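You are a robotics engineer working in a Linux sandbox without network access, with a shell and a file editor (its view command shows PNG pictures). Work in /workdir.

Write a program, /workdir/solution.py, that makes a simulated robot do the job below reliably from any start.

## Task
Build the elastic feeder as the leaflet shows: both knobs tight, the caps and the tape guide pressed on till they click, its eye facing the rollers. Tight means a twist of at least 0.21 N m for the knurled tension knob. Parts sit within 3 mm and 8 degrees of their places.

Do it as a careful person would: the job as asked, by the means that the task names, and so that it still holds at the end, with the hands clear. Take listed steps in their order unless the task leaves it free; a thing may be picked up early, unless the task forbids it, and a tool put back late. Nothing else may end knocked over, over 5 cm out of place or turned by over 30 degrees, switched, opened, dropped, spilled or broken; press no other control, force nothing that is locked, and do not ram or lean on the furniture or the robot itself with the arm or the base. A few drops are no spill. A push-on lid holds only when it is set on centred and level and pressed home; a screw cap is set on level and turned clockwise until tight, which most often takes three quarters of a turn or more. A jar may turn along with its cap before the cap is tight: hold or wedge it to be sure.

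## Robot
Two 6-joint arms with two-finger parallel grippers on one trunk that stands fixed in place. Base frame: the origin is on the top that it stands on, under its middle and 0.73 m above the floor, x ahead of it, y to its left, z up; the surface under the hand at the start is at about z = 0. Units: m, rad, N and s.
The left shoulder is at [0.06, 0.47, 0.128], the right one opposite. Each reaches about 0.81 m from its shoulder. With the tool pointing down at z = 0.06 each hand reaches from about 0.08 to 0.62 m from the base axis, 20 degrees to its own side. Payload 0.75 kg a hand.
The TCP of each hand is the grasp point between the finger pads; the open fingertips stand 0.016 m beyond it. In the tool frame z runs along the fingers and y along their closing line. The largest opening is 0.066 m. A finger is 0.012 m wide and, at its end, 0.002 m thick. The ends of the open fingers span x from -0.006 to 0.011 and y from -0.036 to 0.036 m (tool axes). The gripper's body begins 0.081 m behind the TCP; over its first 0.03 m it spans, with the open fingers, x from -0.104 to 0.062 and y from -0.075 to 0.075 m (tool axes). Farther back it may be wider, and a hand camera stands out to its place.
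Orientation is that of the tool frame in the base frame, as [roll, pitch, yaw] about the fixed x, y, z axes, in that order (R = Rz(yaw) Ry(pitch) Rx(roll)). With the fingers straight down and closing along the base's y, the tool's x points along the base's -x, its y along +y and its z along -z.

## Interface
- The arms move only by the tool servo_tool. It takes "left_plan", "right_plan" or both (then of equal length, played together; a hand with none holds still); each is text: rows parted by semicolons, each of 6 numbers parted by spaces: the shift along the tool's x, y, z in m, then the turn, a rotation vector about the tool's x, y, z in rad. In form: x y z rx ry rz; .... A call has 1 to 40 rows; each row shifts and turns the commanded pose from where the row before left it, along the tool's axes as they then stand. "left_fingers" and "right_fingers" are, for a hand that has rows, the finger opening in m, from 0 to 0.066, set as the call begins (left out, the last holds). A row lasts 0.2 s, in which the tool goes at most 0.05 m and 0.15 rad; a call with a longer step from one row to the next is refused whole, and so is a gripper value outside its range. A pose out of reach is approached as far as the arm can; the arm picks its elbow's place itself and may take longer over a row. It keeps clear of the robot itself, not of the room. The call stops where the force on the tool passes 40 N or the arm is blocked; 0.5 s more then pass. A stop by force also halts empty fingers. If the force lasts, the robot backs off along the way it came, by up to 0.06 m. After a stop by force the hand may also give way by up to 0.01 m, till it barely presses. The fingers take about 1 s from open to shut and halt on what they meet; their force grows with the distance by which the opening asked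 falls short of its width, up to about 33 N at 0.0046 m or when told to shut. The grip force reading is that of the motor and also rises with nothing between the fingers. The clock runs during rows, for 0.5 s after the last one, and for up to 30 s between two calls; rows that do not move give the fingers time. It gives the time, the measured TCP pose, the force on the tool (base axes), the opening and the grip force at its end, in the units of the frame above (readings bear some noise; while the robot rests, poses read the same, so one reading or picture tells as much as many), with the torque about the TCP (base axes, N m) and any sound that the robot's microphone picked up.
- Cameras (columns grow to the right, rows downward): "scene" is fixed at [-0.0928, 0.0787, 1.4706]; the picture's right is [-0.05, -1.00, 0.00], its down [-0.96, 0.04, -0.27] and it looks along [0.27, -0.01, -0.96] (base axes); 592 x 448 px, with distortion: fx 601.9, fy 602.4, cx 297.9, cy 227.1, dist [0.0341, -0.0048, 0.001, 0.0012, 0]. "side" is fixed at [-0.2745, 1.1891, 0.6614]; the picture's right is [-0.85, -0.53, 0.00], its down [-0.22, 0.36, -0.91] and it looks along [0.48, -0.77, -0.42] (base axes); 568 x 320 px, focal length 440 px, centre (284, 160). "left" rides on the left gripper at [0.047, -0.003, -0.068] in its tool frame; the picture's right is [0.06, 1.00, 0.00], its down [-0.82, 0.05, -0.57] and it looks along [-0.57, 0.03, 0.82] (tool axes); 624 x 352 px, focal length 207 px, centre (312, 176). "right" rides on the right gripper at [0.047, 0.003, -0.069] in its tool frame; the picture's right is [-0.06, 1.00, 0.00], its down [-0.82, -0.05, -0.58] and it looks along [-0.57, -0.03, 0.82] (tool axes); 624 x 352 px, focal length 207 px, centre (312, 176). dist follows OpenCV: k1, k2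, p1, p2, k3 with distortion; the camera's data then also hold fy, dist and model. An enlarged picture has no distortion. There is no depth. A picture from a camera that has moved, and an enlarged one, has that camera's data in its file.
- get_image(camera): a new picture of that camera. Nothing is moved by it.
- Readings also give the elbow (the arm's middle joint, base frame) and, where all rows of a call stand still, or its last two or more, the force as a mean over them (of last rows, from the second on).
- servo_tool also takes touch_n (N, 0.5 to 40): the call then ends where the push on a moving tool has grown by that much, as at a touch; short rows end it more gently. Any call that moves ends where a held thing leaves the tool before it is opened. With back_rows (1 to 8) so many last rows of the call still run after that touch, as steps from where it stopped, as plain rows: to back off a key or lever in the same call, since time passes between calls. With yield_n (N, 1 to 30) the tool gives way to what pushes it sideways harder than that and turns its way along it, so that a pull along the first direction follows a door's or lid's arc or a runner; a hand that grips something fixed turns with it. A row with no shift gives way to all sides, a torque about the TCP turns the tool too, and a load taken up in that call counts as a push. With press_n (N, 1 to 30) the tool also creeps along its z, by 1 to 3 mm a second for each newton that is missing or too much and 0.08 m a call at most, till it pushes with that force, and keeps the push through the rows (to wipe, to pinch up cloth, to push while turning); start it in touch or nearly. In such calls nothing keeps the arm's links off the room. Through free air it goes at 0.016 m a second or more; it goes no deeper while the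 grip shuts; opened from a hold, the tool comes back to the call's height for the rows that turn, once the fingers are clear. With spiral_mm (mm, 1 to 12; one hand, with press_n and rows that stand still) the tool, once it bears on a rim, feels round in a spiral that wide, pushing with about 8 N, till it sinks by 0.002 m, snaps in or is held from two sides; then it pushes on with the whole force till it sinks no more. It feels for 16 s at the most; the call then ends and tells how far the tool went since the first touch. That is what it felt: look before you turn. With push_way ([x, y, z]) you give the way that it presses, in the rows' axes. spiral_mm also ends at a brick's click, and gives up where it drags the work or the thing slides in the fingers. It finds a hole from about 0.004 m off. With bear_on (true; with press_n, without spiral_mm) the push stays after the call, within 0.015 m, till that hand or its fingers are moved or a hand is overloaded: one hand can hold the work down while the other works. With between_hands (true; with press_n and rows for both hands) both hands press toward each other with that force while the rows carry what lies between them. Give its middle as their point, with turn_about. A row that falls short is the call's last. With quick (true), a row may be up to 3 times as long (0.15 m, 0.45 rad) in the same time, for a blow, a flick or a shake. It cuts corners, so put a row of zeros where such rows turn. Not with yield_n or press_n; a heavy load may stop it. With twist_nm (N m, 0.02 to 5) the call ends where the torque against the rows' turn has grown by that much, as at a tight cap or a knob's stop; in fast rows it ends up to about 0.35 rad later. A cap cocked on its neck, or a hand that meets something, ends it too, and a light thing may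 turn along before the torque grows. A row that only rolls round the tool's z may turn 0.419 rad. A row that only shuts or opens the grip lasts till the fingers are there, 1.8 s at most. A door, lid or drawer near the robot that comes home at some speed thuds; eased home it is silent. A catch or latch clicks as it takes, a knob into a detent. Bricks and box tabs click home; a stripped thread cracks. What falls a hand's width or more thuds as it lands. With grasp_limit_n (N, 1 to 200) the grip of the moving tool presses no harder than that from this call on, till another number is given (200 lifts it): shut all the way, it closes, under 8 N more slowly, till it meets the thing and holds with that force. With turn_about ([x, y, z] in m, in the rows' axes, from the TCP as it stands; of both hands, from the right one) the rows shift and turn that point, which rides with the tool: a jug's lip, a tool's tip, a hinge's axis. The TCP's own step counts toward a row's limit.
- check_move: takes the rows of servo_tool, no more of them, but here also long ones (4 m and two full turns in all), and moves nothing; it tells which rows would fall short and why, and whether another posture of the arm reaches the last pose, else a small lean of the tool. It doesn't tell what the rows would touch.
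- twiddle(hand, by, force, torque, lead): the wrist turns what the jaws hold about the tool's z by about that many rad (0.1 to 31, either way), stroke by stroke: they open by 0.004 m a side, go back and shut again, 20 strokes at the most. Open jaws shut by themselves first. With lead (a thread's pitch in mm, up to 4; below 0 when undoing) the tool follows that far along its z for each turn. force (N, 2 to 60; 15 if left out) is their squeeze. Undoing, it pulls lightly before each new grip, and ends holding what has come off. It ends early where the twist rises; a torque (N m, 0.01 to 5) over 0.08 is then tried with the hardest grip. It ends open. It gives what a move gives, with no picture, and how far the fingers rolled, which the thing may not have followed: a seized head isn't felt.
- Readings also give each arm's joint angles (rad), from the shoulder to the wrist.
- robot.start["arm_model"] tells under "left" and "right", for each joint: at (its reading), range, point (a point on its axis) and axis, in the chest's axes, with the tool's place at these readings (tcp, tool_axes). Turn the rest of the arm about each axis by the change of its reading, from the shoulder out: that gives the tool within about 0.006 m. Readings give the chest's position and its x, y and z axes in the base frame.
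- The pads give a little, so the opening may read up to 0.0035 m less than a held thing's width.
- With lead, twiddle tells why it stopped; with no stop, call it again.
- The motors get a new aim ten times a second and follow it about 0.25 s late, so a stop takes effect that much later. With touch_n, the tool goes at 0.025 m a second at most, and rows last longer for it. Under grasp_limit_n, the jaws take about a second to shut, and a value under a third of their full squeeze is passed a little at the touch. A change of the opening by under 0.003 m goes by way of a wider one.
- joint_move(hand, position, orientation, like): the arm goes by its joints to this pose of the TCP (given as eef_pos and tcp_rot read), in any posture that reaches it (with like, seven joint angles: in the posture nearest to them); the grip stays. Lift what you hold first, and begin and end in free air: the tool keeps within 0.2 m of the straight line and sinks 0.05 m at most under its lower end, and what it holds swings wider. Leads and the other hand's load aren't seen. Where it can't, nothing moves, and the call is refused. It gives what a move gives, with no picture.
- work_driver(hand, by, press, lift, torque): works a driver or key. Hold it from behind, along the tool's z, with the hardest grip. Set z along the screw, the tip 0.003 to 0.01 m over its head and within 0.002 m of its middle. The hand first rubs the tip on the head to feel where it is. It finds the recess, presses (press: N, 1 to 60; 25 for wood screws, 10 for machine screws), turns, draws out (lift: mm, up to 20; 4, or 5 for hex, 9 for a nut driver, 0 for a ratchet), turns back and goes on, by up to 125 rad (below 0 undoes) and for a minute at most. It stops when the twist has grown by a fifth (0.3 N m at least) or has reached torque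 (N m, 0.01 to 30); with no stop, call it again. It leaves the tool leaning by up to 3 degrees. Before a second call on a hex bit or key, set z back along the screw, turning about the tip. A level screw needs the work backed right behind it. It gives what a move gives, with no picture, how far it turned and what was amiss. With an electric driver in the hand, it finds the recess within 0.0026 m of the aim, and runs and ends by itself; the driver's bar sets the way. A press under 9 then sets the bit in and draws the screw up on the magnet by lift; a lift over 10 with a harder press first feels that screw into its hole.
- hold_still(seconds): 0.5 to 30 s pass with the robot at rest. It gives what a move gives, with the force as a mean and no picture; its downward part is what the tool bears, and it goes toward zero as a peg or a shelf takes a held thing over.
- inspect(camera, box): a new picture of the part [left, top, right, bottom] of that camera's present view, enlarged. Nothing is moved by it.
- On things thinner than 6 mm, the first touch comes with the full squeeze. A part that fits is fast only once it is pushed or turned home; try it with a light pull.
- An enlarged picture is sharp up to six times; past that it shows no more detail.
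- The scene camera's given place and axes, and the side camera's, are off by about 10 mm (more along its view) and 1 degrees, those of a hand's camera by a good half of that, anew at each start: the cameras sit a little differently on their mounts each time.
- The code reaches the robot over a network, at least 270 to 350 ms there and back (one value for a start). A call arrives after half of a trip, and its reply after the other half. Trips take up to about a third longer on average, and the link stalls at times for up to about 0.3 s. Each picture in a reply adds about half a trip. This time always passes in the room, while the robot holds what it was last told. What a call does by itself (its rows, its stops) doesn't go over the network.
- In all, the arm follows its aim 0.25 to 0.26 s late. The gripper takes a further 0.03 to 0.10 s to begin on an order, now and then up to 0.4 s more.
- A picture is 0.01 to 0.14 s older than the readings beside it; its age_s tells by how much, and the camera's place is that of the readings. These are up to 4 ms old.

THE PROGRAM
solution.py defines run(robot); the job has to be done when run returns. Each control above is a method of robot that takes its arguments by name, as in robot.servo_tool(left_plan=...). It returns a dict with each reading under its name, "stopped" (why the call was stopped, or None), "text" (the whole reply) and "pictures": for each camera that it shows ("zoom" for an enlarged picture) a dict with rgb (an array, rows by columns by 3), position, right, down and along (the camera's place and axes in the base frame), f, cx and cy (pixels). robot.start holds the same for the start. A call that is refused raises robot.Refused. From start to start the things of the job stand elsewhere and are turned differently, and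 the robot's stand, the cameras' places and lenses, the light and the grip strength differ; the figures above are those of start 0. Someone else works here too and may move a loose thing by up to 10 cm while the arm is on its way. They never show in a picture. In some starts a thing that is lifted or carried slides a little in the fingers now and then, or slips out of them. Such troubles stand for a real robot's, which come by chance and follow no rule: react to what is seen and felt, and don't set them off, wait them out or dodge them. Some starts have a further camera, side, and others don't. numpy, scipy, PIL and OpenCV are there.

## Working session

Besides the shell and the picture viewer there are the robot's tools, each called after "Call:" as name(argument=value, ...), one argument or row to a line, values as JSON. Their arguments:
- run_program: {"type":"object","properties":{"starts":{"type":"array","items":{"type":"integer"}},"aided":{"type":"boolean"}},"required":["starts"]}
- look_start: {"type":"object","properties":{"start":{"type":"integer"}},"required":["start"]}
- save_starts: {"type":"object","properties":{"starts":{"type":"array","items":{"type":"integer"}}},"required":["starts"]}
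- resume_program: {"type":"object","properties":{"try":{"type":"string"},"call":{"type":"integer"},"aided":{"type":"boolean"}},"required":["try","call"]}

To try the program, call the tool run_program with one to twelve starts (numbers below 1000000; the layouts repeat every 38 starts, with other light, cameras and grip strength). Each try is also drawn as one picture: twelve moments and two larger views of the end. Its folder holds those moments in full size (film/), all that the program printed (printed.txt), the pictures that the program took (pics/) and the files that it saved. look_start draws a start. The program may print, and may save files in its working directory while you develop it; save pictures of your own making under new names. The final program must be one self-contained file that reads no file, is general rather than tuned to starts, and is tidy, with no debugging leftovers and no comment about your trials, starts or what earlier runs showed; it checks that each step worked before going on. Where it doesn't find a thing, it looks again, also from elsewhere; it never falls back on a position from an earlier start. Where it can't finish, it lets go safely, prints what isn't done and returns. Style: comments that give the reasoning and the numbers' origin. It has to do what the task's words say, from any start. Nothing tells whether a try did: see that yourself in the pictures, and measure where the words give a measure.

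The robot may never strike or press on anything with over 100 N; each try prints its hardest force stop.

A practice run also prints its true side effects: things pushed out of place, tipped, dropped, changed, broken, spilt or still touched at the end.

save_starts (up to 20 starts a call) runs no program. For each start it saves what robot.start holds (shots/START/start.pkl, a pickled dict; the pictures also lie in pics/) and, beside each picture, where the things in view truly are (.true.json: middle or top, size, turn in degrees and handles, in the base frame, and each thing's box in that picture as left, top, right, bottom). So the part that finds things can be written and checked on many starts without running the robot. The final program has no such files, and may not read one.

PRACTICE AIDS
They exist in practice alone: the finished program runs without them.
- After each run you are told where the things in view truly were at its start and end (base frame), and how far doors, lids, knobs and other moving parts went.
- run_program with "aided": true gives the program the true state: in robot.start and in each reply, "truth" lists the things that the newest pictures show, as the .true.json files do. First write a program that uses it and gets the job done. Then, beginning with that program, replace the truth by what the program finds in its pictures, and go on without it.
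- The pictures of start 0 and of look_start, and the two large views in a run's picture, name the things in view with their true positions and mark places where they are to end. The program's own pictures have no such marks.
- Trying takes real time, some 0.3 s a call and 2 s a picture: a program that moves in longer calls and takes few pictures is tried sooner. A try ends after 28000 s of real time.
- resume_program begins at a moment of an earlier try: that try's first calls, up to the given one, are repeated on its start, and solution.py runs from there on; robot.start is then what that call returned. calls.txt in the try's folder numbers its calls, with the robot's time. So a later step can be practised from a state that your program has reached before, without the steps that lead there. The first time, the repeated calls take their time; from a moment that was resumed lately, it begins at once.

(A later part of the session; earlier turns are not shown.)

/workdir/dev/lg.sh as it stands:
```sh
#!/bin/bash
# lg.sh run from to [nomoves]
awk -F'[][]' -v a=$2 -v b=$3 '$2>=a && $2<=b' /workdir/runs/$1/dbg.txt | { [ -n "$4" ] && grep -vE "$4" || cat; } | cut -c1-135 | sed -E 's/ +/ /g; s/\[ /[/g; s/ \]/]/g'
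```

Call:
run_program(
  starts=[0,1,2,3,4,17],
  aided=false,
)

```text
start 0: the program ran to its end; ended at 1831 s after 861 calls; force stops 0; side effects: none; picture: runs/017_start0/film.png
truly, at the start (base frame, m): feeder base middle [0.325, 0.04, 0.052], turned -90.0 degrees; brake pad middle [0.458, -0.072, 0.004], turned 61.0 degrees; spool plate middle [0.439, 0.291, 0.005], turned 11.0 degrees; black elastic spool middle [0.28, 0.525, 0.026], turned -174.0 degrees; spool collar middle [0.484, 0.085, 0.006], turned -25.0 degrees; brake pad middle [0.339, 0.405, 0.004], turned 49.0 degrees; spool plate middle [0.599, 0.422, 0.005], turned -106.0 degrees; white elastic spool middle [0.631, 0.327, 0.026], turned -9.0 degrees; spool collar middle [0.329, 0.237, 0.006], turned -53.0 degrees; small roller middle [0.217, -0.057, 0.015], turned -146.0 degrees; large roller middle [0.464, -0.245, 0.015], turned -86.0 degrees; small roller middle [0.377, -0.317, 0.015], turned -4.0 degrees; roller bridge middle [0.208, -0.329, 0.005], turned 16.0 degrees; knurled tension knob middle [0.255, -0.227, 0.008], turned -74.0 degrees; knurled tension knob middle [0.309, -0.137, 0.008], turned -93.0 degrees; pin cap middle [0.418, -0.178, 0.009], turned 156.0 degrees
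truly, at the end (base frame, m): feeder base middle [0.325, 0.04, 0.052], turned -90.0 degrees; brake pad middle [0.337, 0.058, 0.017], turned 77.0 degrees; spool plate middle [0.337, 0.137, 0.025], turned -20.0 degrees; black elastic spool middle [0.337, 0.137, 0.056], turned 115.0 degrees; spool collar middle [0.337, 0.058, 0.088], turned 65.0 degrees; brake pad middle [0.337, 0.137, 0.017], turned 2.0 degrees; spool plate middle [0.337, 0.057, 0.025], turned -157.0 degrees; white elastic spool middle [0.337, 0.058, 0.056], turned -87.0 degrees; spool collar middle [0.337, 0.138, 0.088], turned -14.0 degrees; small roller middle [0.283, -0.024, 0.028], turned -137.0 degrees; large roller middle [0.325, -0.023, 0.028], turned -76.0 degrees; small roller middle [0.367, -0.024, 0.028], turned -4.0 degrees; roller bridge middle [0.325, -0.024, 0.048], turned -90.0 degrees; knurled tension knob middle [0.337, 0.058, 0.101], turned -88.0 degrees; knurled tension knob middle [0.337, 0.138, 0.101], turned -78.0 degrees; pin cap middle [0.367, -0.024, 0.061], turned 175.0 degrees
The feeder is built.

start 1: the program ran to its end; ended at 1842 s after 915 calls; force stops 0; side effects: none; picture: runs/017_start1/film.png
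truly, at the start (base frame, m): feeder base middle [0.285, 0.086, 0.052], turned -84.0 degrees; brake pad middle [0.326, 0.422, 0.004], turned 92.0 degrees; spool plate middle [0.143, 0.252, 0.005], turned -42.0 degrees; black elastic spool middle [0.429, 0.386, 0.026], turned 108.0 degrees; spool collar middle [0.426, 0.106, 0.006], turned -91.0 degrees; brake pad middle [0.524, 0.355, 0.004], turned 80.0 degrees; spool plate middle [0.351, 0.292, 0.005], turned -154.0 degrees; white elastic spool middle [0.208, 0.392, 0.026], turned -172.0 degrees; spool collar middle [0.411, 0.018, 0.006], turned -16.0 degrees; small roller middle [0.165, -0.046, 0.015], turned -132.0 degrees; large roller middle [0.522, -0.32, 0.015], turned 55.0 degrees; small roller middle [0.469, 0.171, 0.015], turned -151.0 degrees; roller bridge middle [0.281, -0.243, 0.005], turned -23.0 degrees; knurled tension knob middle [0.367, -0.211, 0.008], turned -103.0 degrees; knurled tension knob middle [0.445, -0.337, 0.008], turned -23.0 degrees; pin cap middle [0.392, -0.066, 0.009], turned 47.0 degrees
truly, at the end (base frame, m): feeder base middle [0.285, 0.086, 0.052], turned -84.0 degrees; brake pad middle [0.287, 0.184, 0.017], turned 48.0 degrees; spool plate middle [0.295, 0.105, 0.025], turned -26.0 degrees; black elastic spool middle [0.287, 0.185, 0.056], turned 63.0 degrees; spool collar middle [0.287, 0.184, 0.088], turned -106.0 degrees; brake pad middle [0.295, 0.104, 0.017], turned 107.0 degrees; spool plate middle [0.287, 0.185, 0.025], turned -179.0 degrees; white elastic spool middle [0.295, 0.105, 0.056], turned 162.0 degrees; spool collar middle [0.295, 0.106, 0.088], turned -21.0 degrees; small roller middle [0.25, 0.018, 0.028], turned -126.0 degrees; large roller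 middle [0.291, 0.023, 0.028], turned 90.0 degrees; small roller middle [0.334, 0.026, 0.028], turned -126.0 degrees; roller bridge middle [0.291, 0.022, 0.048], turned -84.0 degrees; knurled tension knob middle [0.295, 0.105, 0.101], turned -81.0 degrees; knurled tension knob middle [0.287, 0.185, 0.101], turned 15.0 degrees; pin cap middle [0.25, 0.018, 0.061], turned 103.0 degrees
The feeder is built.

start 2: the program ran to its end; ended at 2629 s after 1384 calls; force stops 0; side effects: none; picture: runs/017_start2/film.png
truly, at the start (base frame, m): feeder base middle [0.239, -0.016, 0.052], turned 108.0 degrees; brake pad middle [0.388, 0.155, 0.004], turned 170.0 degrees; spool plate middle [0.348, 0.457, 0.005], turned 101.0 degrees; black elastic spool middle [0.192, 0.188, 0.026], turned -98.0 degrees; spool collar middle [0.261, 0.249, 0.006], turned -49.0 degrees; brake pad middle [0.423, 0.038, 0.004], turned 130.0 degrees; spool plate middle [0.406, 0.264, 0.005], turned 140.0 degrees; white elastic spool middle [0.576, 0.331, 0.026], turned 86.0 degrees; spool collar middle [0.399, 0.365, 0.006], turned 77.0 degrees; small roller middle [0.39, -0.31, 0.015], turned -4.0 degrees; large roller middle [0.409, -0.093, 0.015], turned -168.0 degrees; small roller middle [0.5, -0.381, 0.015], turned 38.0 degrees; roller bridge middle [0.32, -0.416, 0.005], turned 2.0 degrees; knurled tension knob middle [0.576, -0.279, 0.008], turned 142.0 degrees; knurled tension knob middle [0.144, -0.261, 0.008], turned 126.0 degrees; pin cap middle [0.301, -0.195, 0.009], turned 107.0 degrees
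truly, at the end (base frame, m): feeder base middle [0.239, -0.016, 0.052], turned 108.0 degrees; brake pad middle [0.233, -0.036, 0.017], turned 138.0 degrees; spool plate middle [0.233, -0.036, 0.025], turned 28.0 degrees; black elastic spool middle [0.257, -0.113, 0.056], turned -62.0 degrees; spool collar middle [0.258, -0.113, 0.088], turned -121.0 degrees; brake pad middle [0.258, -0.112, 0.017], turned 136.0 degrees; spool plate middle [0.258, -0.112, 0.025], turned 121.0 degrees; white elastic spool middle [0.233, -0.036, 0.056], turned 169.0 degrees; spool collar middle [0.233, -0.036, 0.088], turned 26.0 degrees; small roller middle [0.179, 0.033, 0.028], turned -17.0 degrees; large roller middle [0.219, 0.046, 0.028], turned -161.0 degrees; small roller middle [0.258, 0.058, 0.028], turned -114.0 degrees; roller bridge middle [0.219, 0.046, 0.048], turned -72.0 degrees; knurled tension knob middle [0.233, -0.037, 0.101], turned 81.0 degrees; knurled tension knob middle [0.258, -0.113, 0.101], turned 80.0 degrees; pin cap middle [0.179, 0.032, 0.061], turned 154.0 degrees
The feeder is built.

start 3: the program ran to its end; ended at 2162 s after 1092 calls; force stops 0; side effects: none; picture: runs/017_start3/film.png
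truly, at the start (base frame, m): feeder base middle [0.188, 0.092, 0.052], turned 93.0 degrees; brake pad middle [0.381, 0.482, 0.004], turned 180.0 degrees; spool plate middle [0.431, -0.032, 0.005], turned 87.0 degrees; black elastic spool middle [0.385, 0.392, 0.026], turned 114.0 degrees; spool collar middle [0.339, 0.278, 0.006], turned 150.0 degrees; brake pad middle [0.529, 0.335, 0.004], turned 118.0 degrees; spool plate middle [0.453, 0.25, 0.005], turned 75.0 degrees; white elastic spool middle [0.272, 0.288, 0.026], turned 167.0 degrees; spool collar middle [0.312, 0.387, 0.006], turned -145.0 degrees; small roller middle [0.327, 0.056, 0.015], turned 41.0 degrees; large roller middle [0.477, -0.258, 0.015], turned -50.0 degrees; small roller middle [0.44, 0.055, 0.015], turned 80.0 degrees; roller bridge middle [0.352, -0.139, 0.005], turned -75.0 degrees; knurled tension knob middle [0.253, -0.431, 0.008], turned -18.0 degrees; knurled tension knob middle [0.362, -0.078, 0.008], turned 1.0 degrees; pin cap middle [0.369, -0.237, 0.009], turned -99.0 degrees
truly, at the end (base frame, m): feeder base middle [0.188, 0.092, 0.052], turned 93.0 degrees; brake pad middle [0.182, -0.007, 0.017], turned 104.0 degrees; spool plate middle [0.177, 0.073, 0.025], turned 99.0 degrees; black elastic spool middle [0.182, -0.007, 0.056], turned 58.0 degrees; spool collar middle [0.177, 0.073, 0.088], turned 113.0 degrees; brake pad middle [0.178, 0.073, 0.017], turned 131.0 degrees; spool plate middle [0.182, -0.007, 0.025], turned 46.0 degrees; white elastic spool middle [0.178, 0.073, 0.056], turned 131.0 degrees; spool collar middle [0.182, -0.007, 0.088], turned 158.0 degrees; small roller middle [0.143, 0.153, 0.028], turned 75.0 degrees; large roller middle [0.185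, 0.155, 0.028], turned 14.0 degrees; small roller middle [0.227, 0.158, 0.028], turned 54.0 degrees; roller bridge middle [0.185, 0.156, 0.048], turned 93.0 degrees; knurled tension knob middle [0.177, 0.073, 0.101], turned 36.0 degrees; knurled tension knob middle [0.181, -0.007, 0.101], turned -11.0 degrees; pin cap middle [0.227, 0.158, 0.061], turned -106.0 degrees
The feeder is built.

start 4: the program ran to its end; ended at 1949 s after 938 calls; force stops 0; side effects: none; picture: runs/017_start4/film.png
truly, at the start (base frame, m): feeder base middle [0.201, 0.061, 0.052], turned -71.0 degrees; brake pad middle [0.346, 0.181, 0.004], turned -156.0 degrees; spool plate middle [0.486, 0.459, 0.005], turned 56.0 degrees; black elastic spool middle [0.369, 0.343, 0.026], turned -41.0 degrees; spool collar middle [0.271, 0.381, 0.006], turned 68.0 degrees; brake pad middle [0.403, 0.223, 0.004], turned 70.0 degrees; spool plate middle [0.497, 0.348, 0.005], turned 110.0 degrees; white elastic spool middle [0.271, 0.566, 0.026], turned 42.0 degrees; spool collar middle [0.456, 0.089, 0.006], turned -126.0 degrees; small roller middle [0.468, 0.156, 0.015], turned 79.0 degrees; large roller middle [0.363, -0.072, 0.015], turned 83.0 degrees; small roller middle [0.344, 0.087, 0.015], turned -16.0 degrees; roller bridge middle [0.343, -0.286, 0.005], turned -168.0 degrees; knurled tension knob middle [0.462, -0.144, 0.008], turned -82.0 degrees; knurled tension knob middle [0.231, -0.169, 0.008], turned 17.0 degrees; pin cap middle [0.395, 0.115, 0.009], turned 94.0 degrees
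truly, at the end (base frame, m): feeder base middle [0.201, 0.061, 0.052], turned -71.0 degrees; brake pad middle [0.181, 0.157, 0.017], turned -177.0 degrees; spool plate middle [0.206, 0.082, 0.025], turned 3.0 degrees; black elastic spool middle [0.181, 0.157, 0.056], turned -91.0 degrees; spool collar middle [0.181, 0.158, 0.088], turned 27.0 degrees; brake pad middle [0.207, 0.081, 0.017], turned 36.0 degrees; spool plate middle [0.181, 0.157, 0.025], turned 39.0 degrees; white elastic spool middle [0.207, 0.081, 0.056], turned -49.0 degrees; spool collar middle [0.206, 0.081, 0.088], turned -148.0 degrees; small roller middle [0.182, -0.014, 0.028], turned 48.0 degrees; large roller middle [0.221, 0.001, 0.028], turned 92.0 degrees; small roller middle [0.261, 0.013, 0.028], turned 33.0 degrees; roller bridge middle [0.22, 0.0, 0.048], turned 108.0 degrees; knurled tension knob middle [0.181, 0.158, 0.101], turned -108.0 degrees; knurled tension knob middle [0.206, 0.082, 0.101], turned -2.0 degrees; pin cap middle [0.181, -0.013, 0.061], turned 64.0 degrees
The feeder is built.

start 17: the program ran to its end; ended at 2458 s after 1393 calls; force stops 0; side effects: none; picture: runs/017_start17/film.png
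truly, at the start (base frame, m): feeder base middle [0.298, -0.021, 0.052], turned -82.0 degrees; brake pad middle [0.308, 0.43, 0.004], turned 155.0 degrees; spool plate middle [0.267, 0.211, 0.005], turned -135.0 degrees; black elastic spool middle [0.233, 0.313, 0.026], turned 78.0 degrees; spool collar middle [0.459, 0.218, 0.006], turned -124.0 degrees; brake pad middle [0.373, 0.231, 0.004], turned 110.0 degrees; spool plate middle [0.226, 0.472, 0.005], turned -31.0 degrees; white elastic spool middle [0.508, 0.397, 0.026], turned 1.0 degrees; spool collar middle [0.32, 0.334, 0.006], turned 74.0 degrees; small roller middle [0.449, 0.035, 0.015], turned 102.0 degrees; large roller middle [0.398, -0.308, 0.015], turned -43.0 degrees; small roller middle [0.453, -0.206, 0.015], turned -177.0 degrees; roller bridge middle [0.369, -0.474, 0.005], turned 10.0 degrees; knurled tension knob middle [0.471, -0.432, 0.008], turned 102.0 degrees; knurled tension knob middle [0.327, -0.231, 0.008], turned 138.0 degrees; pin cap middle [0.404, -0.214, 0.009], turned 117.0 degrees
truly, at the end (base frame, m): feeder base middle [0.298, -0.021, 0.052], turned -82.0 degrees; spool plate middle [0.297, 0.078, 0.025], turned -147.0 degrees; black elastic spool middle [0.297, 0.078, 0.056], turned 93.0 degrees; spool collar middle [0.308, -0.001, 0.088], turned -127.0 degrees; brake pad middle [0.307, -0.001, 0.017], turned 36.0 degrees; spool plate middle [0.307, -0.001, 0.025], turned -93.0 degrees; white elastic spool middle [0.307, -0.001, 0.056], turned -50.0 degrees; spool collar middle [0.296, 0.078, 0.088], turned 43.0 degrees; small roller middle [0.349, -0.078, 0.028], turned 59.0 degrees; large roller middle [0.307, -0.084, 0.028], turned -28.0 degrees; small roller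 middle [0.266, -0.09, 0.028], turned -88.0 degrees; roller bridge middle [0.308, -0.084, 0.048], turned 98.0 degrees; knurled tension knob middle [0.308, -0.001, 0.101], turned 164.0 degrees; knurled tension knob middle [0.296, 0.078, 0.101], turned 88.0 degrees; pin cap middle [0.266, -0.09, 0.061], turned 142.0 degrees; pin cap middle [0.349, -0.078, 0.061], turned -7.0 degrees
The feeder is built.
```

View /workdir/runs/017_start0/film.png

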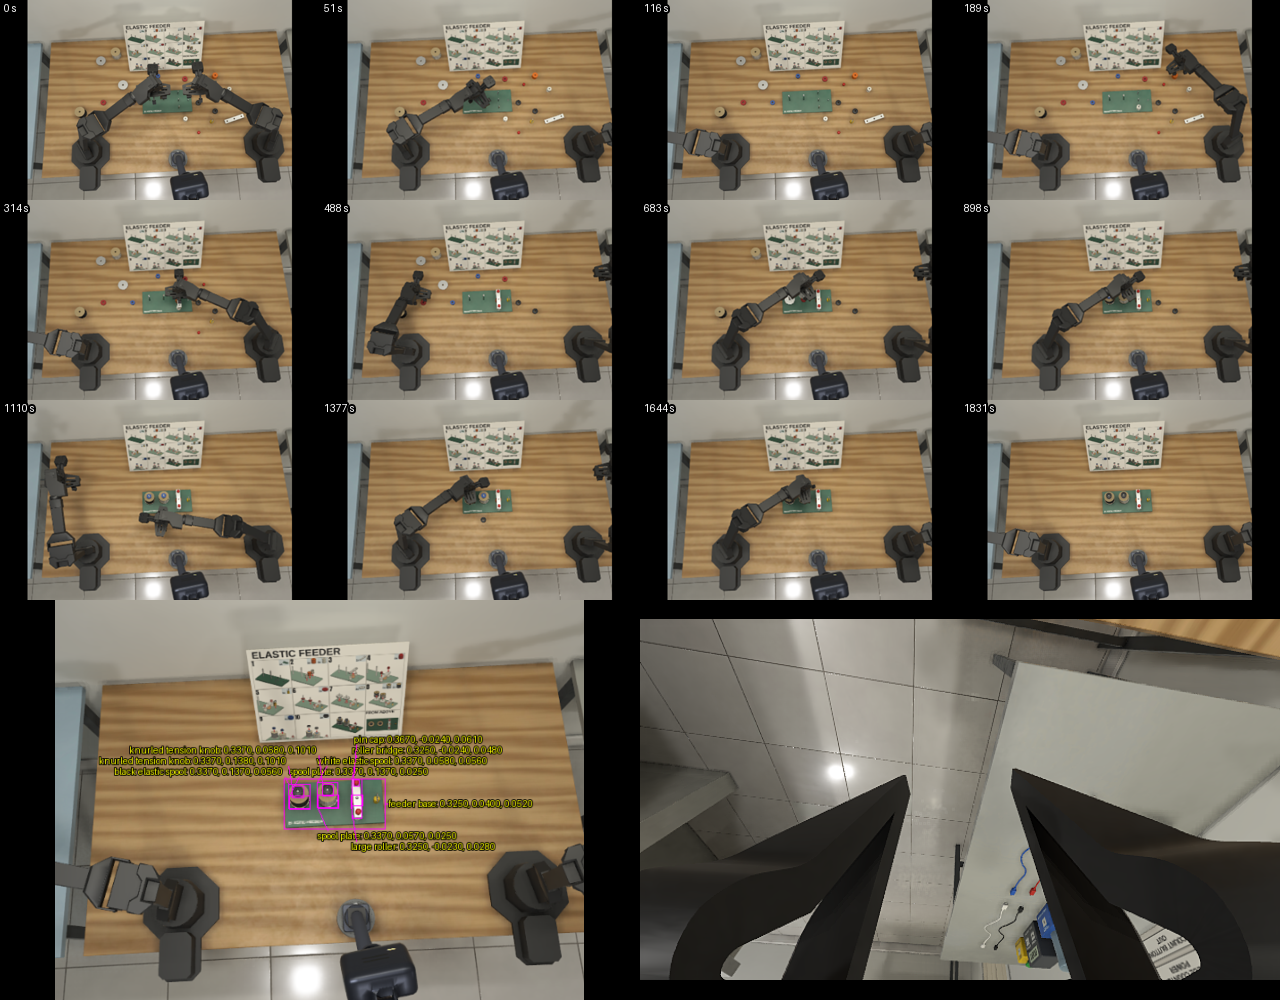

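```bash
cd /workdir; cp -r src src_v3; cp solution.py dev/solution_017.py
for s in 0 1 2 3 4 17; do echo "--- $s"; grep -E "SETBACK|mount|real|REFUSED|FAILED|UNFIN|missing|gone| via " runs/017_start$s/dbg.txt | cut -c1-150; done
```

```text
--- 0
[1] mount left [ 47.4   -2.17 -68.53] [ 47.5   -2.07 -68.53]
[2] mount right [ 46.92   2.44 -67.8 ] [ 46.92   2.54 -67.9 ]
[40] missing []
[545] == the knob on the outer spindle right cost 4.5 via [0.17 0.07] [ 0.249 -0.231] tilt 0.00
[575] SETBACK the knob slipped out
[599] SETBACK the fingers missed the knob
[607] SETBACK the knob isn't on its pin
[607] == the knob on the outer spindle right cost 4.5 via [0.17 0.07] [ 0.303 -0.14 ] tilt 0.00
[725]   . l 37 [330. 136. 112.] err [ 0.5  0.1 -0.1] F [ 2. -2.  5.] w 28.6 t [ 1.  1.  0. 18.] stopped in row 21 (left hand): the torque grew by the 
[849]   . l 37 [329.  56. 113.] err [ 0.3 -0.4  1.5] F [ 0. -1.  2.] w 28.8 t [ 0.  0. -0. 20.] stopped in row 7 (left hand): the torque grew by the a
[861] real 2653 cpu 109
--- 1
[1] mount left [ 47.02  -2.42 -68.66] [ 47.02  -2.42 -68.66]
[2] mount right [ 47.44   2.32 -67.43] [ 47.34   2.42 -67.43]
[42] missing []
[301] SETBACK the cap on the back pin hasn't clicked
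[653] == the knob on the outer spindle right cost 4.5 via [ 0.17 -0.07] [ 0.444 -0.342] tilt 0.00
[788]   . l 37 [288. 180. 111.] err [-0.9 -0.8 -0.2] F [-1.  1.  3.] w 28.6 t [-3. -1. -2. 20.] stopped in row 9 (left hand): the torque grew by the a
[796] == the knob on the inner spindle right cost 4.5 via [ 0.17 -0.07] [ 0.365 -0.215] tilt 0.00
[901]   . l 35 [295. 102. 112.] err [-1.1  0.   0.2] F [-1.  0. -2.] w 29.0 t [-0. -0. -2. 16.] stopped in row 29 (left hand): the torque grew by the 
[915] real 2586 cpu 123
--- 2
[1] mount left [ 47.77  -2.09 -68.86] [ 47.57  -2.29 -68.76]
[2] mount right [ 47.22   2.45 -68.2 ] [ 47.22   2.36 -67.8 ]
[43] missing []
[218] SETBACK the cap on the front pin hasn't clicked
[267] SETBACK things lie otherwise than planned
[457] SETBACK the plate won't go onto the pin
[620] SETBACK the spool won't go onto the pin
[691] SETBACK the spool won't go onto the pin
[701] == the black spool on the outer spindle left cost 4.1 via [ 0.13 -0.06] [0.384 0.261] tilt 0.00
[818] SETBACK the spool won't go onto the pin
[896] SETBACK the spool won't go onto the pin
[963] SETBACK the spool won't go onto the pin
[1231]   . r 37 [ 259. -113.  111.] err [ 0.  -0.2  0. ] F [-2. -2. -2.] w 28.0 t [ 1. -1. -7. 20.] stopped in row 12 (right hand): the torque grew by
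[1235] SETBACK the knob won't take more twist
[1248] SETBACK the knob won't take more twist
[1352]   . r 35 [234. -35. 110.] err [-0.6  1.6 -1.8] F [-1. -2. -3.] w 28.3 t [ 2.  1. -1. 13.] stopped in row 30 (right hand): the torque grew by th
[1371]   . r 37 [235. -36. 112.] err [0.4 0.7 0.2] F [-1. -0. -3.] w 28.4 t [ 0.  3. -0.  1.] stopped in row 3 (right hand): the torque grew by the am
[1384] real 3507 cpu 168
--- 3
[1] mount left [ 46.97  -2.55 -68.45] [ 47.07  -2.45 -68.45]
[2] mount right [ 47.13   2.52 -68.23] [ 47.43   2.53 -68.13]
[42] missing []
[75] == the large roller on the middle pin right cost 4.6 via [0.35 0.  ] [ 0.476 -0.259] tilt 0.00
[99] gone large roller [0.35  0.001]
[99] SETBACK the large roller has gone
[163] == the bridge on the middle pin right cost 4.8 via [0.31 0.  ] [ 0.35 -0.14] tilt 0.00
[863]   . l 37 [179.  -9. 110.] err [ 0.1 -0.3 -1.2] F [-1.  1. -1.] w 27.9 t [-2.  1.  7. 11.] stopped in row 28 (left hand): the torque grew by the 
[932] SETBACK the knob won't go onto the pin
[1077]   . l 35 [174.  72. 110.] err [-1.  -0.3 -1.6] F [-0.  0. -1.] w 28.5 t [ 0. -1. -0. 20.] stopped in row 28 (left hand): the torque grew by the
[1092] real 2988 cpu 142
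--- 4
[1] mount left [ 47.54  -2.75 -68.52] [ 47.54  -2.65 -68.52]
[2] mount right [ 47.13   2.62 -67.96] [ 47.03   2.72 -67.96]
[40] missing []
[662] == the knob on the outer spindle right cost 4.5 via [0.35 0.  ] [ 0.462 -0.147] tilt 0.00
[783]   . l 35 [181. 155. 112.] err [ 0.6  0.5 -0.8] F [-1. -0.  2.] w 28.0 t [-1.  3. -2. 16.] stopped in row 29 (left hand): the torque grew by the 
[911]   . l 35 [207.  79. 111.] err [ 1.3 -0.5 -1. ] F [-1.  0. -2.] w 28.6 t [-1.  1. -2. 20.] stopped in row 28 (left hand): the torque grew by the 
[915] SETBACK the knob won't take more twist
[938] real 2760 cpu 117
--- 17
[1] mount left [ 47.52  -2.27 -68.43] [ 47.52  -2.16 -68.73]
[2] mount right [ 47.17   2.64 -67.53] [ 47.07   2.74 -67.53]
[43] missing []
[152] SETBACK the bridge slipped out
[172] SETBACK the fingers missed the bridge
[181] SETBACK the fingers missed the bridge
[190] SETBACK the bridge isn't on its pin
[301] SETBACK things lie otherwise than planned
[484] SETBACK the pad won't go onto the pin
[682] SETBACK the spool won't go onto the pin
[867] SETBACK the knob slipped out
[878] SETBACK the knob isn't on its pin
[947] SETBACK the knob won't go onto the pin
[1109]   . l 37 [298.  75. 111.] err [-0.5 -1.8  0. ] F [-2.  1. -4.] w 27.6 t [ 4. -6.  9. 20.] stopped in row 9 (left hand): the torque grew by the 
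[1198] SETBACK the knob won't go onto the pin
[1377]   . l 35 [313.  -2. 114.] err [ 2.7 -0.6  2.9] F [-0.  1. -0.] w 27.9 t [  0.  -1. -12.  20.] stopped in row 28 (left hand): the torque grew by
[1379]   . l 8 [313.  -3. 113.] err [ 2.4 -1.2  1.8] F [-1.  2. -1.] w 28.0 t [  0.  -1. -12.  20.] stopped in row 3 (left hand): the torque grew by t
[1393] real 3244 cpu 161
```

```bash
cd /workdir; dev/lg.sh 017_start0 566 608 "base "; echo; dev/lg.sh 017_start17 143 192 "base "
```

```text
[566] . r 43 [327. -503. 301.] err [-3.2 -2.9 1.3] F [3. -1. 2.] w 45.8 t [-0. -2. 2. 4.] 
[567] . l 32 [172. 70. 85.] err [2. 0.1 1.1] F [-0. -1. 1.] w 45.8 t [-1. 1. 0. -2.] 
[569] measure knob [-0.1 0.6] yaw 0 z 0.6 0.5
[570] . l 7 [170. 72. 38.] err [0.6 0.4 0.7] F [1. -1. 2.] w 45.8 t [-2. 0. -1. 1.] 
[571] measure knob [-0.5 0.2] yaw 0 z 0.3 0.48
[572] . l 5 [170. 72. 19.] err [1.3 0.3 0.] F [0. 0. 1.] w 45.8 t [-2. 0. -1. 1.] 
[573] . l 5 [171. 72. 19.] err [1.5 0.4 -0.4] F [-0. -0. 6.] w 28.7 t [-2. 0. -1. 1.] 
[574] load knob [0.2 0.4 18.6] moved [-1.3 1.5 0.] [-0.3 -0. -0.] 0.5
[575] . l 17 [278. 107. 117.] err [-50.8 -28.5 -24.5] F [1. -2. 0.] w 0.2 t [-2. 0. -1. 1.] stopped in row 11 (left hand): the he
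[575] SETBACK the knob slipped out
[576] . l 4 [276. 107. 172.] err [-1.3 0.3 1.9] F [-1. -0. -2.] w 0.2 t [-2. 0. -1. 1.] 
[578] . l 5 [277. 108. 172.] err [-0.7 0.9 1.9] F [-1. 0. 1.] w 0.2 t [-2. 0. -1. 1.] 
[579] . l 37 [327. 136. 149.] err [-2. 0.2 1.1] F [-0. -1. 1.] w 46.2 t [-2. 0. -1. 1.] 
[581] on pin knob [0.3 0.5 -4.9] yaw 0.0 0.28
[582] . l 6 [327. 137. 167.] err [-2.1 0.8 -0.5] F [-1. 1. 0.] w 46.2 t [-2. 0. -2. 1.] 
[584] on pin knob [1.3 0.3 -4.9] yaw 0.0 0.35
[586] . l 7 [330. 136. 109.] err [0.8 0.3 0.9] F [0. -1. 1.] w 46.2 t [0. 1. -2. -5.] 
[588] . l 6 [329. 135. 108.] err [-0.7 -1. 0.2] F [-1. -0. 1.] w 46.2 t [0. -0. -2. -5.] 
[590] . l 5 [329. 135. 107.] err [0.1 -0.9 -1.] F [0. -1. 6.] w 24.3 t [0. -0. -3. -5.] 
[591] . l 3 [329. 135. 107.] err [0.3 -1.2 0.4] F [0. -1. 7.] w 24.3 t [0. -0. -3. -5.] 
[591] stroke yaw -2.87 twist 0.023 lag 0.121
[592] . l 37 [329. 136. 107.] err [0.3 0.4 0.1] F [-2. 2. 13.] w 24.3 t [0. -0. -3. -5.] 
[592] stroke yaw -5.67 twist 0.016 lag 0.150
[593] . l 35 [331. 135. 107.] err [1.6 -0.6 -0.3] F [0. -0. 6.] w 24.2 t [0. -0. -3. -5.] 
[593] stroke yaw -8.31 twist 0.002 lag 0.159
[594] . l 5 [331. 135. 106.] err [1.5 -0.4 -0.9] F [0. 0. 1.] w 46.2 t [0. -0. -3. -5.] 
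[594] turned 5.52 False
[595] . l 58 [331. 135. 121.] err [1.5 -0.9 7.5] F [1. -2. 0.] w 46.2 t [0. -0. -3. -5.] 
[596] . l 58 [329. 135. 113.] err [-0. -1.2 -0.1] F [1. -1. 1.] w 46.2 t [0. -0. -3. -5.] 
[598] . l 5 [330. 136. 111.] err [0.6 -0.2 -2.4] F [1. -1. 6.] w 7.2 t [0. -0. -2. -5.] 
[599] . l 5 [329. 136. 110.] err [0.2 0.1 -3.2] F [-0. -0. 1.] w 46.3 t [0. -0. -2. -5.] 
[599] SETBACK the fingers missed the knob
[600] . l 4 [330. 136. 168.] err [1.2 -0.3 -2.2] F [-0. -1. -2.] w 46.3 t [0. -0. -2. -5.] 
[601] . l 8 [329. 135. 148.] err [0.2 -0.5 0.4] F [-0. -1. 1.] w 46.3 t [0. -0. -2. -5.] 
[603] on pin knob [0.1 0.7 -5.9] yaw -0.0 0.31
[604] . l 6 [329. 135. 166.] err [-0.4 -0.7 -1.1] F [-1. 0. 2.] w 46.3 t [0. -0. -3. -5.] 
[606] on pin knob [-0. 0.4 -6.2] yaw 0.0 0.31
[607] . l 7 [328. 135. 192.] err [-0.6 -0.7 4.1] F [2. -3. 1.] w 46.3 t [0. -0. -2. -5.] 
[607] SETBACK the knob isn't on its pin
[607] == the knob on the outer spindle right cost 4.5 via [0.17 0.07] [0.303 -0.14] tilt 0.00
[608] . l 37 [328. 499. 295.] err [-2.3 -1.4 -4.8] F [4. -0. 2.] w 46.3 t [0. -0. -5. -5.] 

[143] . r 7 [367. -476. 31.] err [0.5 1.2 0.2] F [1. -0. 2.] w 37.5 t [-0. -0. -0. 2.] 
[144] measure bridge [0.1 0.4] yaw 9 z 0.1 0.88
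[145] . r 4 [369. -475. 18.] err [2. 1.7 -0.] F [1. -0. 1.] w 37.5 t [-0. -0. -0. 2.] 
[146] . r 2 [365. -475. 34.] err [-1.3 1.9 -2.9] F [-1. 0. -3.] w 37.5 t [-0. -0. -0. 2.] 
[147] . r 6 [367. -476. 31.] err [0.1 0.4 0.2] F [1. -0. 2.] w 37.5 t [-0. -0. -0. 2.] 
[148] measure bridge [0. -0.] yaw 9 z 0.2 0.88
[149] . r 4 [369. -476. 17.] err [2. 0.4 -0.7] F [0. -0. 1.] w 37.5 t [-0. -0. -0. 2.] 
[150] . r 5 [368. -476. 16.] err [1.3 0.4 -1.9] F [1. -0. 5.] w 20.7 t [-0. -0. -0. 2.] 
[151] load bridge [2. -0.5 16.2] moved [-0.9 -0.2 -0.1] [0. 0. -0.5] 0.84
[152] . r 29 [397. -382. 78.] err [88.3 -299.9 -16.2] F [3. 1. -0.] w 0.1 t [-0. -0. -0. 2.] stopped in row 11 (right hand):
[152] SETBACK the bridge slipped out
[153] . r 7 [393. -385. 179.] err [-4.4 -2.4 8.5] F [-0. 1. -2.] w 0.1 t [-0. -0. -0. 2.] 
[155] . r 5 [396. -384. 171.] err [-0.8 -1.4 0.6] F [-3. -1. -1.] w 0.1 t [-0. -0. -0. 2.] 
[156] . r 22 [311. -83. 98.] err [1.9 -0.4 0.2] F [1. 1. 2.] w 30.3 t [-0. -0. -0. 2.] 
[158] on pin bridge [0.1 -0.3 -0.1] yaw 0.0 0.45
[159] . r 6 [309. -83. 73.] err [-0.5 0.1 -1.2] F [1. 1. 1.] w 30.3 t [-1. 1. -1. -0.] 
[161] . r 4 [306. -82. 63.] err [-3. 1.3 1.9] F [1. 1. 2.] w 30.3 t [-1. 1. 0. -0.] 
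[162] . r 2 [306. -82. 59.] err [-3.2 1.3 0.2] F [0. 1. 2.] w 30.3 t [-1. 1. 0. -0.] 
[163] . r 2 [305. -82. 79.] err [-4.1 0.7 1.1] F [-2. -1. -1.] w 30.3 t [-1. 1. 0. -0.] 
[164] . r 6 [307. -81. 75.] err [-2.6 1.9 1.5] F [1. 0. 2.] w 30.3 t [-1. 1. 0. -0.] 
[166] . r 6 [311. -83. 74.] err [1.3 -0.2 -0.] F [-0. 1. 1.] w 30.3 t [-1. -1. -1. -1.] 
[168] . r 6 [309. -84. 73.] err [-0.1 -1.3 -1.2] F [0. -0. 2.] w 30.3 t [-1. -0. -1. -1.] 
[170] . r 4 [309. -84. 61.] err [-0.7 -0.7 0.6] F [1. 1. 2.] w 30.3 t [-1. -0. 0. -1.] 
[171] . r 5 [308. -83. 60.] err [-1.3 0.3 -0.9] F [2. 2. 5.] w 5.6 t [-1. -0. 0. -1.] 
[172] . r 5 [308. -84. 59.] err [-1.8 -0.5 -1.7] F [-0. 0. 1.] w 30.7 t [-1. -0. 0. -1.] 
[172] SETBACK the fingers missed the bridge
[173] . r 8 [308. -84. 171.] err [-1.4 -0.5 0.6] F [-1. 0. -2.] w 30.7 t [-1. -0. 0. -1.] 
[174] . r 39 [306. -84. 98.] err [0.3 -0.3 0.3] F [1. 1. 1.] w 30.7 t [-1. -0. 0. -1.] 
[176] on pin bridge [-0.1 0.3 -1.6] yaw 0.1 0.41
[177] . r 6 [306. -83. 72.] err [0.1 0.4 -0.8] F [1. 1. 1.] w 30.7 t [-1. 0. -0. 3.] 
[179] . r 4 [304. -83. 59.] err [-1.5 0.3 -0.7] F [1. 0. 1.] w 30.7 t [-1. 0. 0. 3.] 
[180] . r 5 [304. -84. 58.] err [-1.8 -0.1 -1.] F [-1. -2. 5.] w 6.0 t [-1. 0. 0. 3.] 
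[181] . r 5 [306. -85. 58.] err [-0.3 -1.7 -1.] F [0. -3. 8.] w 30.3 t [-1. 0. 0. 3.] 
[181] SETBACK the fingers missed the bridge
[182] . r 8 [304. -82. 169.] err [-2. 1. -1.2] F [-0. -1. -2.] w 30.7 t [-1. 0. 0. 3.] 
[183] . r 52 [304. -84. 105.] err [0.1 0. 6.4] F [-1. -2. 1.] w 30.7 t [-1. 0. 0. 3.] 
[184] . r 52 [303. -83. 99.] err [-0.4 0.7 1.] F [-0. 1. 1.] w 30.7 t [-1. 0. 0. 3.] 
[186] on pin bridge [-0.1 0. 8.6] yaw -0.0 0.28
[187] . r 6 [302. -82. 118.] err [-1.9 1.6 -0.9] F [0. 0. 2.] w 30.7 t [-1. 0. -0. 3.] 
[189] on pin bridge [0.1 0. -1.2] yaw -0.0 0.33
[190] . r 7 [302. -83. 137.] err [-1.3 1.2 -1.4] F [0. 2. 2.] w 30.7 t [-1. 0. 0. 3.] 
[190] SETBACK the bridge isn't on its pin
[191] . r 3 [301. -84. 169.] err [-2.3 -0.3 -0.9] F [-1. -1. -2.] w 30.7 t [-1. 0. 1. 3.] 
[192] . r 24 [298. -407. 221.] err [-1.7 1.9 1.1] F [3. 1. 2.] w 65.6 t [-1. 0. 1. 3.] 
```

```bash
cd /workdir; dev/lg.sh 017_start2 572 621 "base |load "; echo; dev/lg.sh 017_start17 440 485 "base |load "
```

```text
[572] . l 38 [257. -111. 153.] err [-1.4 1.5 -7.6] F [1. -7. 0.] w 53.4 t [2. -2. -2. -13.] 
[574] offset [0.69 1.57] miss 1.71 over entry 11.0 [0.3 -0.3 0.5]
[575] . l 6 [258. -112. 154.] err [-0.2 0.5 4.5] F [1. -7. 0.] w 53.4 t [2. -1. 4. -5.] 
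[577] offset [-0.11 0.52] miss 0.54 over entry 10.8 [0.2 -0. -0.]
[578] . l 6 [257. -111. 146.] err [-1.3 1.2 -3.5] F [2. -5. -1.] w 53.4 t [2. -1. 0. -5.] 
[580] offset [0.62 1.59] miss 1.70 over entry 3.2 [0.5 -0.3 0.2]
[581] . l 6 [262. -111. 158.] err [3.5 0.8 8.4] F [1. -5. 2.] w 53.4 t [3. 1. 3. -1.] 
[583] offset [-1.46 -2.69] miss 3.06 over entry 14.8 [0.2 0.4 -0.1]
[584] . l 6 [256. -111. 143.] err [-1.9 0.5 -5.7] F [3. -5. -1.] w 53.4 t [1. -2. -4. 0.] 
[586] offset [0.85 2.22] miss 2.38 over entry 0.6 [0.2 -0.5 -0.]
[587] . l 6 [260. -111. 148.] err [1.8 1. -1.8] F [1. -6. 1.] w 53.4 t [2. 1. 1. -2.] 
[589] offset [-0.02 -1.13] miss 1.13 over entry 4.8 [0.4 -0.2 -0.]
[590] . l 6 [261. -111. 153.] err [2.7 1.3 4.] F [2. -6. 1.] w 53.4 t [2. -0. 2. -1.] 
[592] offset [-0.11 -2.14] miss 2.14 over entry 10.8 [0. 0. 0.]
[593] . l 6 [258. -112. 144.] err [-0.6 0.6 -5.4] F [2. -7. -1.] w 53.4 t [2. -3. -1. 1.] 
[595] offset [0.05 0.34] miss 0.34 over entry 0.8 [0.1 -0.3 -0.1]
[596] . l 6 [257. -113. 154.] err [-1.7 -0.8 4.9] F [1. -5. 0.] w 53.4 t [2. -2. 3. -1.] 
[598] offset [-0.91 2.08] miss 2.27 over entry 11.3 [0.3 0.2 -0.2]
[599] . l 6 [259. -111. 144.] err [0.9 0.9 -4.8] F [1. -4. -1.] w 53.4 t [1. -0. -0. -1.] 
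[601] offset [-0.02 -0.47] miss 0.47 over entry 1.7 [0.3 -0.6 -0.1]
[602] . l 6 [259. -111. 149.] err [0.4 0.8 -0.4] F [2. -7. 0.] w 53.4 t [1. -1. 3. -2.] 
[604] offset [0.25 0.09] miss 0.27 over entry 6.0 [0.4 -0.5 -0.3]
[605] . l 5 [260. -110. 143.] err [2. 2. 5.5] F [1. -6. 3.] w 53.4 t [1. -1. 4. -2.] 
[605] lowered spool to 98.5 short 5.5
[607] offset [0.12 -2.1] miss 2.10 over entry 0.2 [0. 0.5 0.1]
[608] . l 2 [259. -110. 159.] err [1.2 2. 3.6] F [-0. 0. -3.] w 53.4 t [1. -1. 4. -2.] 
[610] offset [-0.16 -0.54] miss 0.56 over entry 18.3 [0.2 0.8 -0.4]
[611] . l 6 [259. -110. 153.] err [1.2 1.5 4.4] F [2. -5. 1.] w 53.4 t [1. -1. 4. -2.] 
[613] offset [0.8 -0.84] miss 1.16 over entry 10.9 [0.2 -0.3 -0.]
[614] . l 6 [259. -111. 147.] err [0.6 1.4 -2.3] F [1. -8. -0.] w 53.4 t [2. -1. 0. -2.] 
[616] offset [0.4 -0.4] miss 0.57 over entry 4.0 [0.2 -0.1 -0.1]
[617] . l 5 [258. -111. 143.] err [0.2 1.3 6.] F [-0. -4. 4.] w 53.4 t [2. -1. 2. -2.] 
[617] lowered spool to 98.5 short 6.0
[619] offset [-0.81 -0.48] miss 0.94 over entry -0.3 [0.2 0.8 -0.1]
[620] . l 2 [260. -111. 155.] err [1.9 1.1 -0.] F [-1. 6. -2.] w 53.4 t [2. -1. 2. -2.] 
[620] SETBACK the spool won't go onto the pin
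[621] . l 1 [260. -111. 168.] err [2.1 0.9 -1.8] F [-2. 5. -2.] w 53.4 t [2. -1. 2. -2.] 

[441] offset [-0.21 0.72] miss 0.75 over entry 3.2 [-0.5 0.4 0.3]
[442] . l 6 [313. -3. 128.] err [2.4 0.1 -0.5] F [-2. 2. -0.] w 30.9 t [1. -0. 5. -1.] 
[444] offset [0.34 1.3] miss 1.34 over entry 5.8 [-0.2 0.4 -0.1]
[445] . l 6 [310. -3. 125.] err [-0.6 0.3 -2.8] F [0. -3. 2.] w 30.9 t [0. -1. 5. -4.] 
[447] offset [-0.11 -1.03] miss 1.03 over entry 2.3 [-0.3 0.8 -0.1]
[448] . l 6 [309. -3. 126.] err [-1. -0.1 -1.8] F [2. -3. 1.] w 30.9 t [1. -0. 7. -5.] 
[450] offset [-0.19 -1.51] miss 1.52 over entry 4.3 [-0.4 0.6 -0.1]
[451] . l 6 [312. -3. 131.] err [1.2 0.2 2.6] F [0. -2. 1.] w 30.9 t [2. 1. 9. -6.] 
[453] offset [0.26 0.28] miss 0.38 over entry 8.6 [-0.5 0.5 0.3]
[454] . l 6 [312. -3. 127.] err [1.3 0.8 -0.7] F [0. -2. 2.] w 30.9 t [1. 1. 7. -0.] 
[456] offset [-0.71 1.23] miss 1.42 over entry 5.2 [-0.4 0.9 -0.3]
[457] . l 6 [310. -2. 131.] err [-0.5 0.9 3.5] F [3. -6. 1.] w 30.9 t [2. -1. 7. -5.] 
[459] offset [-1.24 -0.85] miss 1.50 over entry 10.3 [-0.2 0.5 0.2]
[460] . l 6 [311. -4. 132.] err [0.7 -0.7 4.3] F [3. -6. 0.] w 30.9 t [3. -0. 4. -2.] 
[462] offset [0.62 -0.06] miss 0.62 over entry 10.0 [-0.2 -0. -0.2]
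[463] . l 6 [311. -4. 130.] err [0.6 -0.5 2.6] F [2. -5. 1.] w 30.9 t [2. 0. 1. -5.] 
[465] offset [0.77 -0.5] miss 0.92 over entry 9.0 [-0.1 -0.1 0.4]
[466] . l 6 [313. -2. 122.] err [1.9 1.8 -5.1] F [-0. -0. 2.] w 30.9 t [2. 1. -1. 1.] 
[468] offset [-0.97 1.47] miss 1.76 over entry 0.2 [-0.2 0.1 -0.3]
[469] . l 6 [310. -5. 126.] err [-0.7 -1.1 -2.3] F [0. -1. 1.] w 30.9 t [2. -1. 3. -3.] 
[471] offset [1.02 -1.46] miss 1.78 over entry 3.7 [-0.2 0.3 0.2]
[472] . l 6 [312. -3. 125.] err [1.1 0.6 -3.] F [1. -2. 0.] w 30.9 t [1. 1. 5. -0.] 
[474] offset [0.15 0.37] miss 0.41 over entry 2.6 [-0.4 0.6 -0.3]
[475] . l 6 [312. -3. 132.] err [1.4 0.6 3.6] F [4. -6. 2.] w 30.9 t [1. 0. 7. -4.] 
[477] offset [-0.33 1.03] miss 1.08 over entry 10.5 [-0.1 0.1 0.2]
[478] . l 6 [313. -3. 126.] err [2.1 0.6 -2.] F [0. -1. 2.] w 30.9 t [1. -0. 4. -1.] 
[480] offset [-0.11 1.29] miss 1.30 over entry 3.8 [-0.3 0.6 0.2]
[481] . l 6 [309. -2. 128.] err [-1.1 1.3 -0.] F [2. -4. -0.] w 30.9 t [1. -2. 6. 2.] 
[483] offset [-1.56 -1.47] miss 2.14 over entry 6.5 [-0.2 0.6 -0.3]
[484] . l 6 [311. -3. 134.] err [0.8 0.3 6.7] F [2. -6. 0.] w 30.9 t [3. -1. 6. -2.] 
[484] SETBACK the pad won't go onto the pin
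[485] . l 3 [312. -3. 165.] err [1.3 0.5 -5.5] F [-3. 6. -2.] w 30.9 t [3. -1. 1. -2.] 
```

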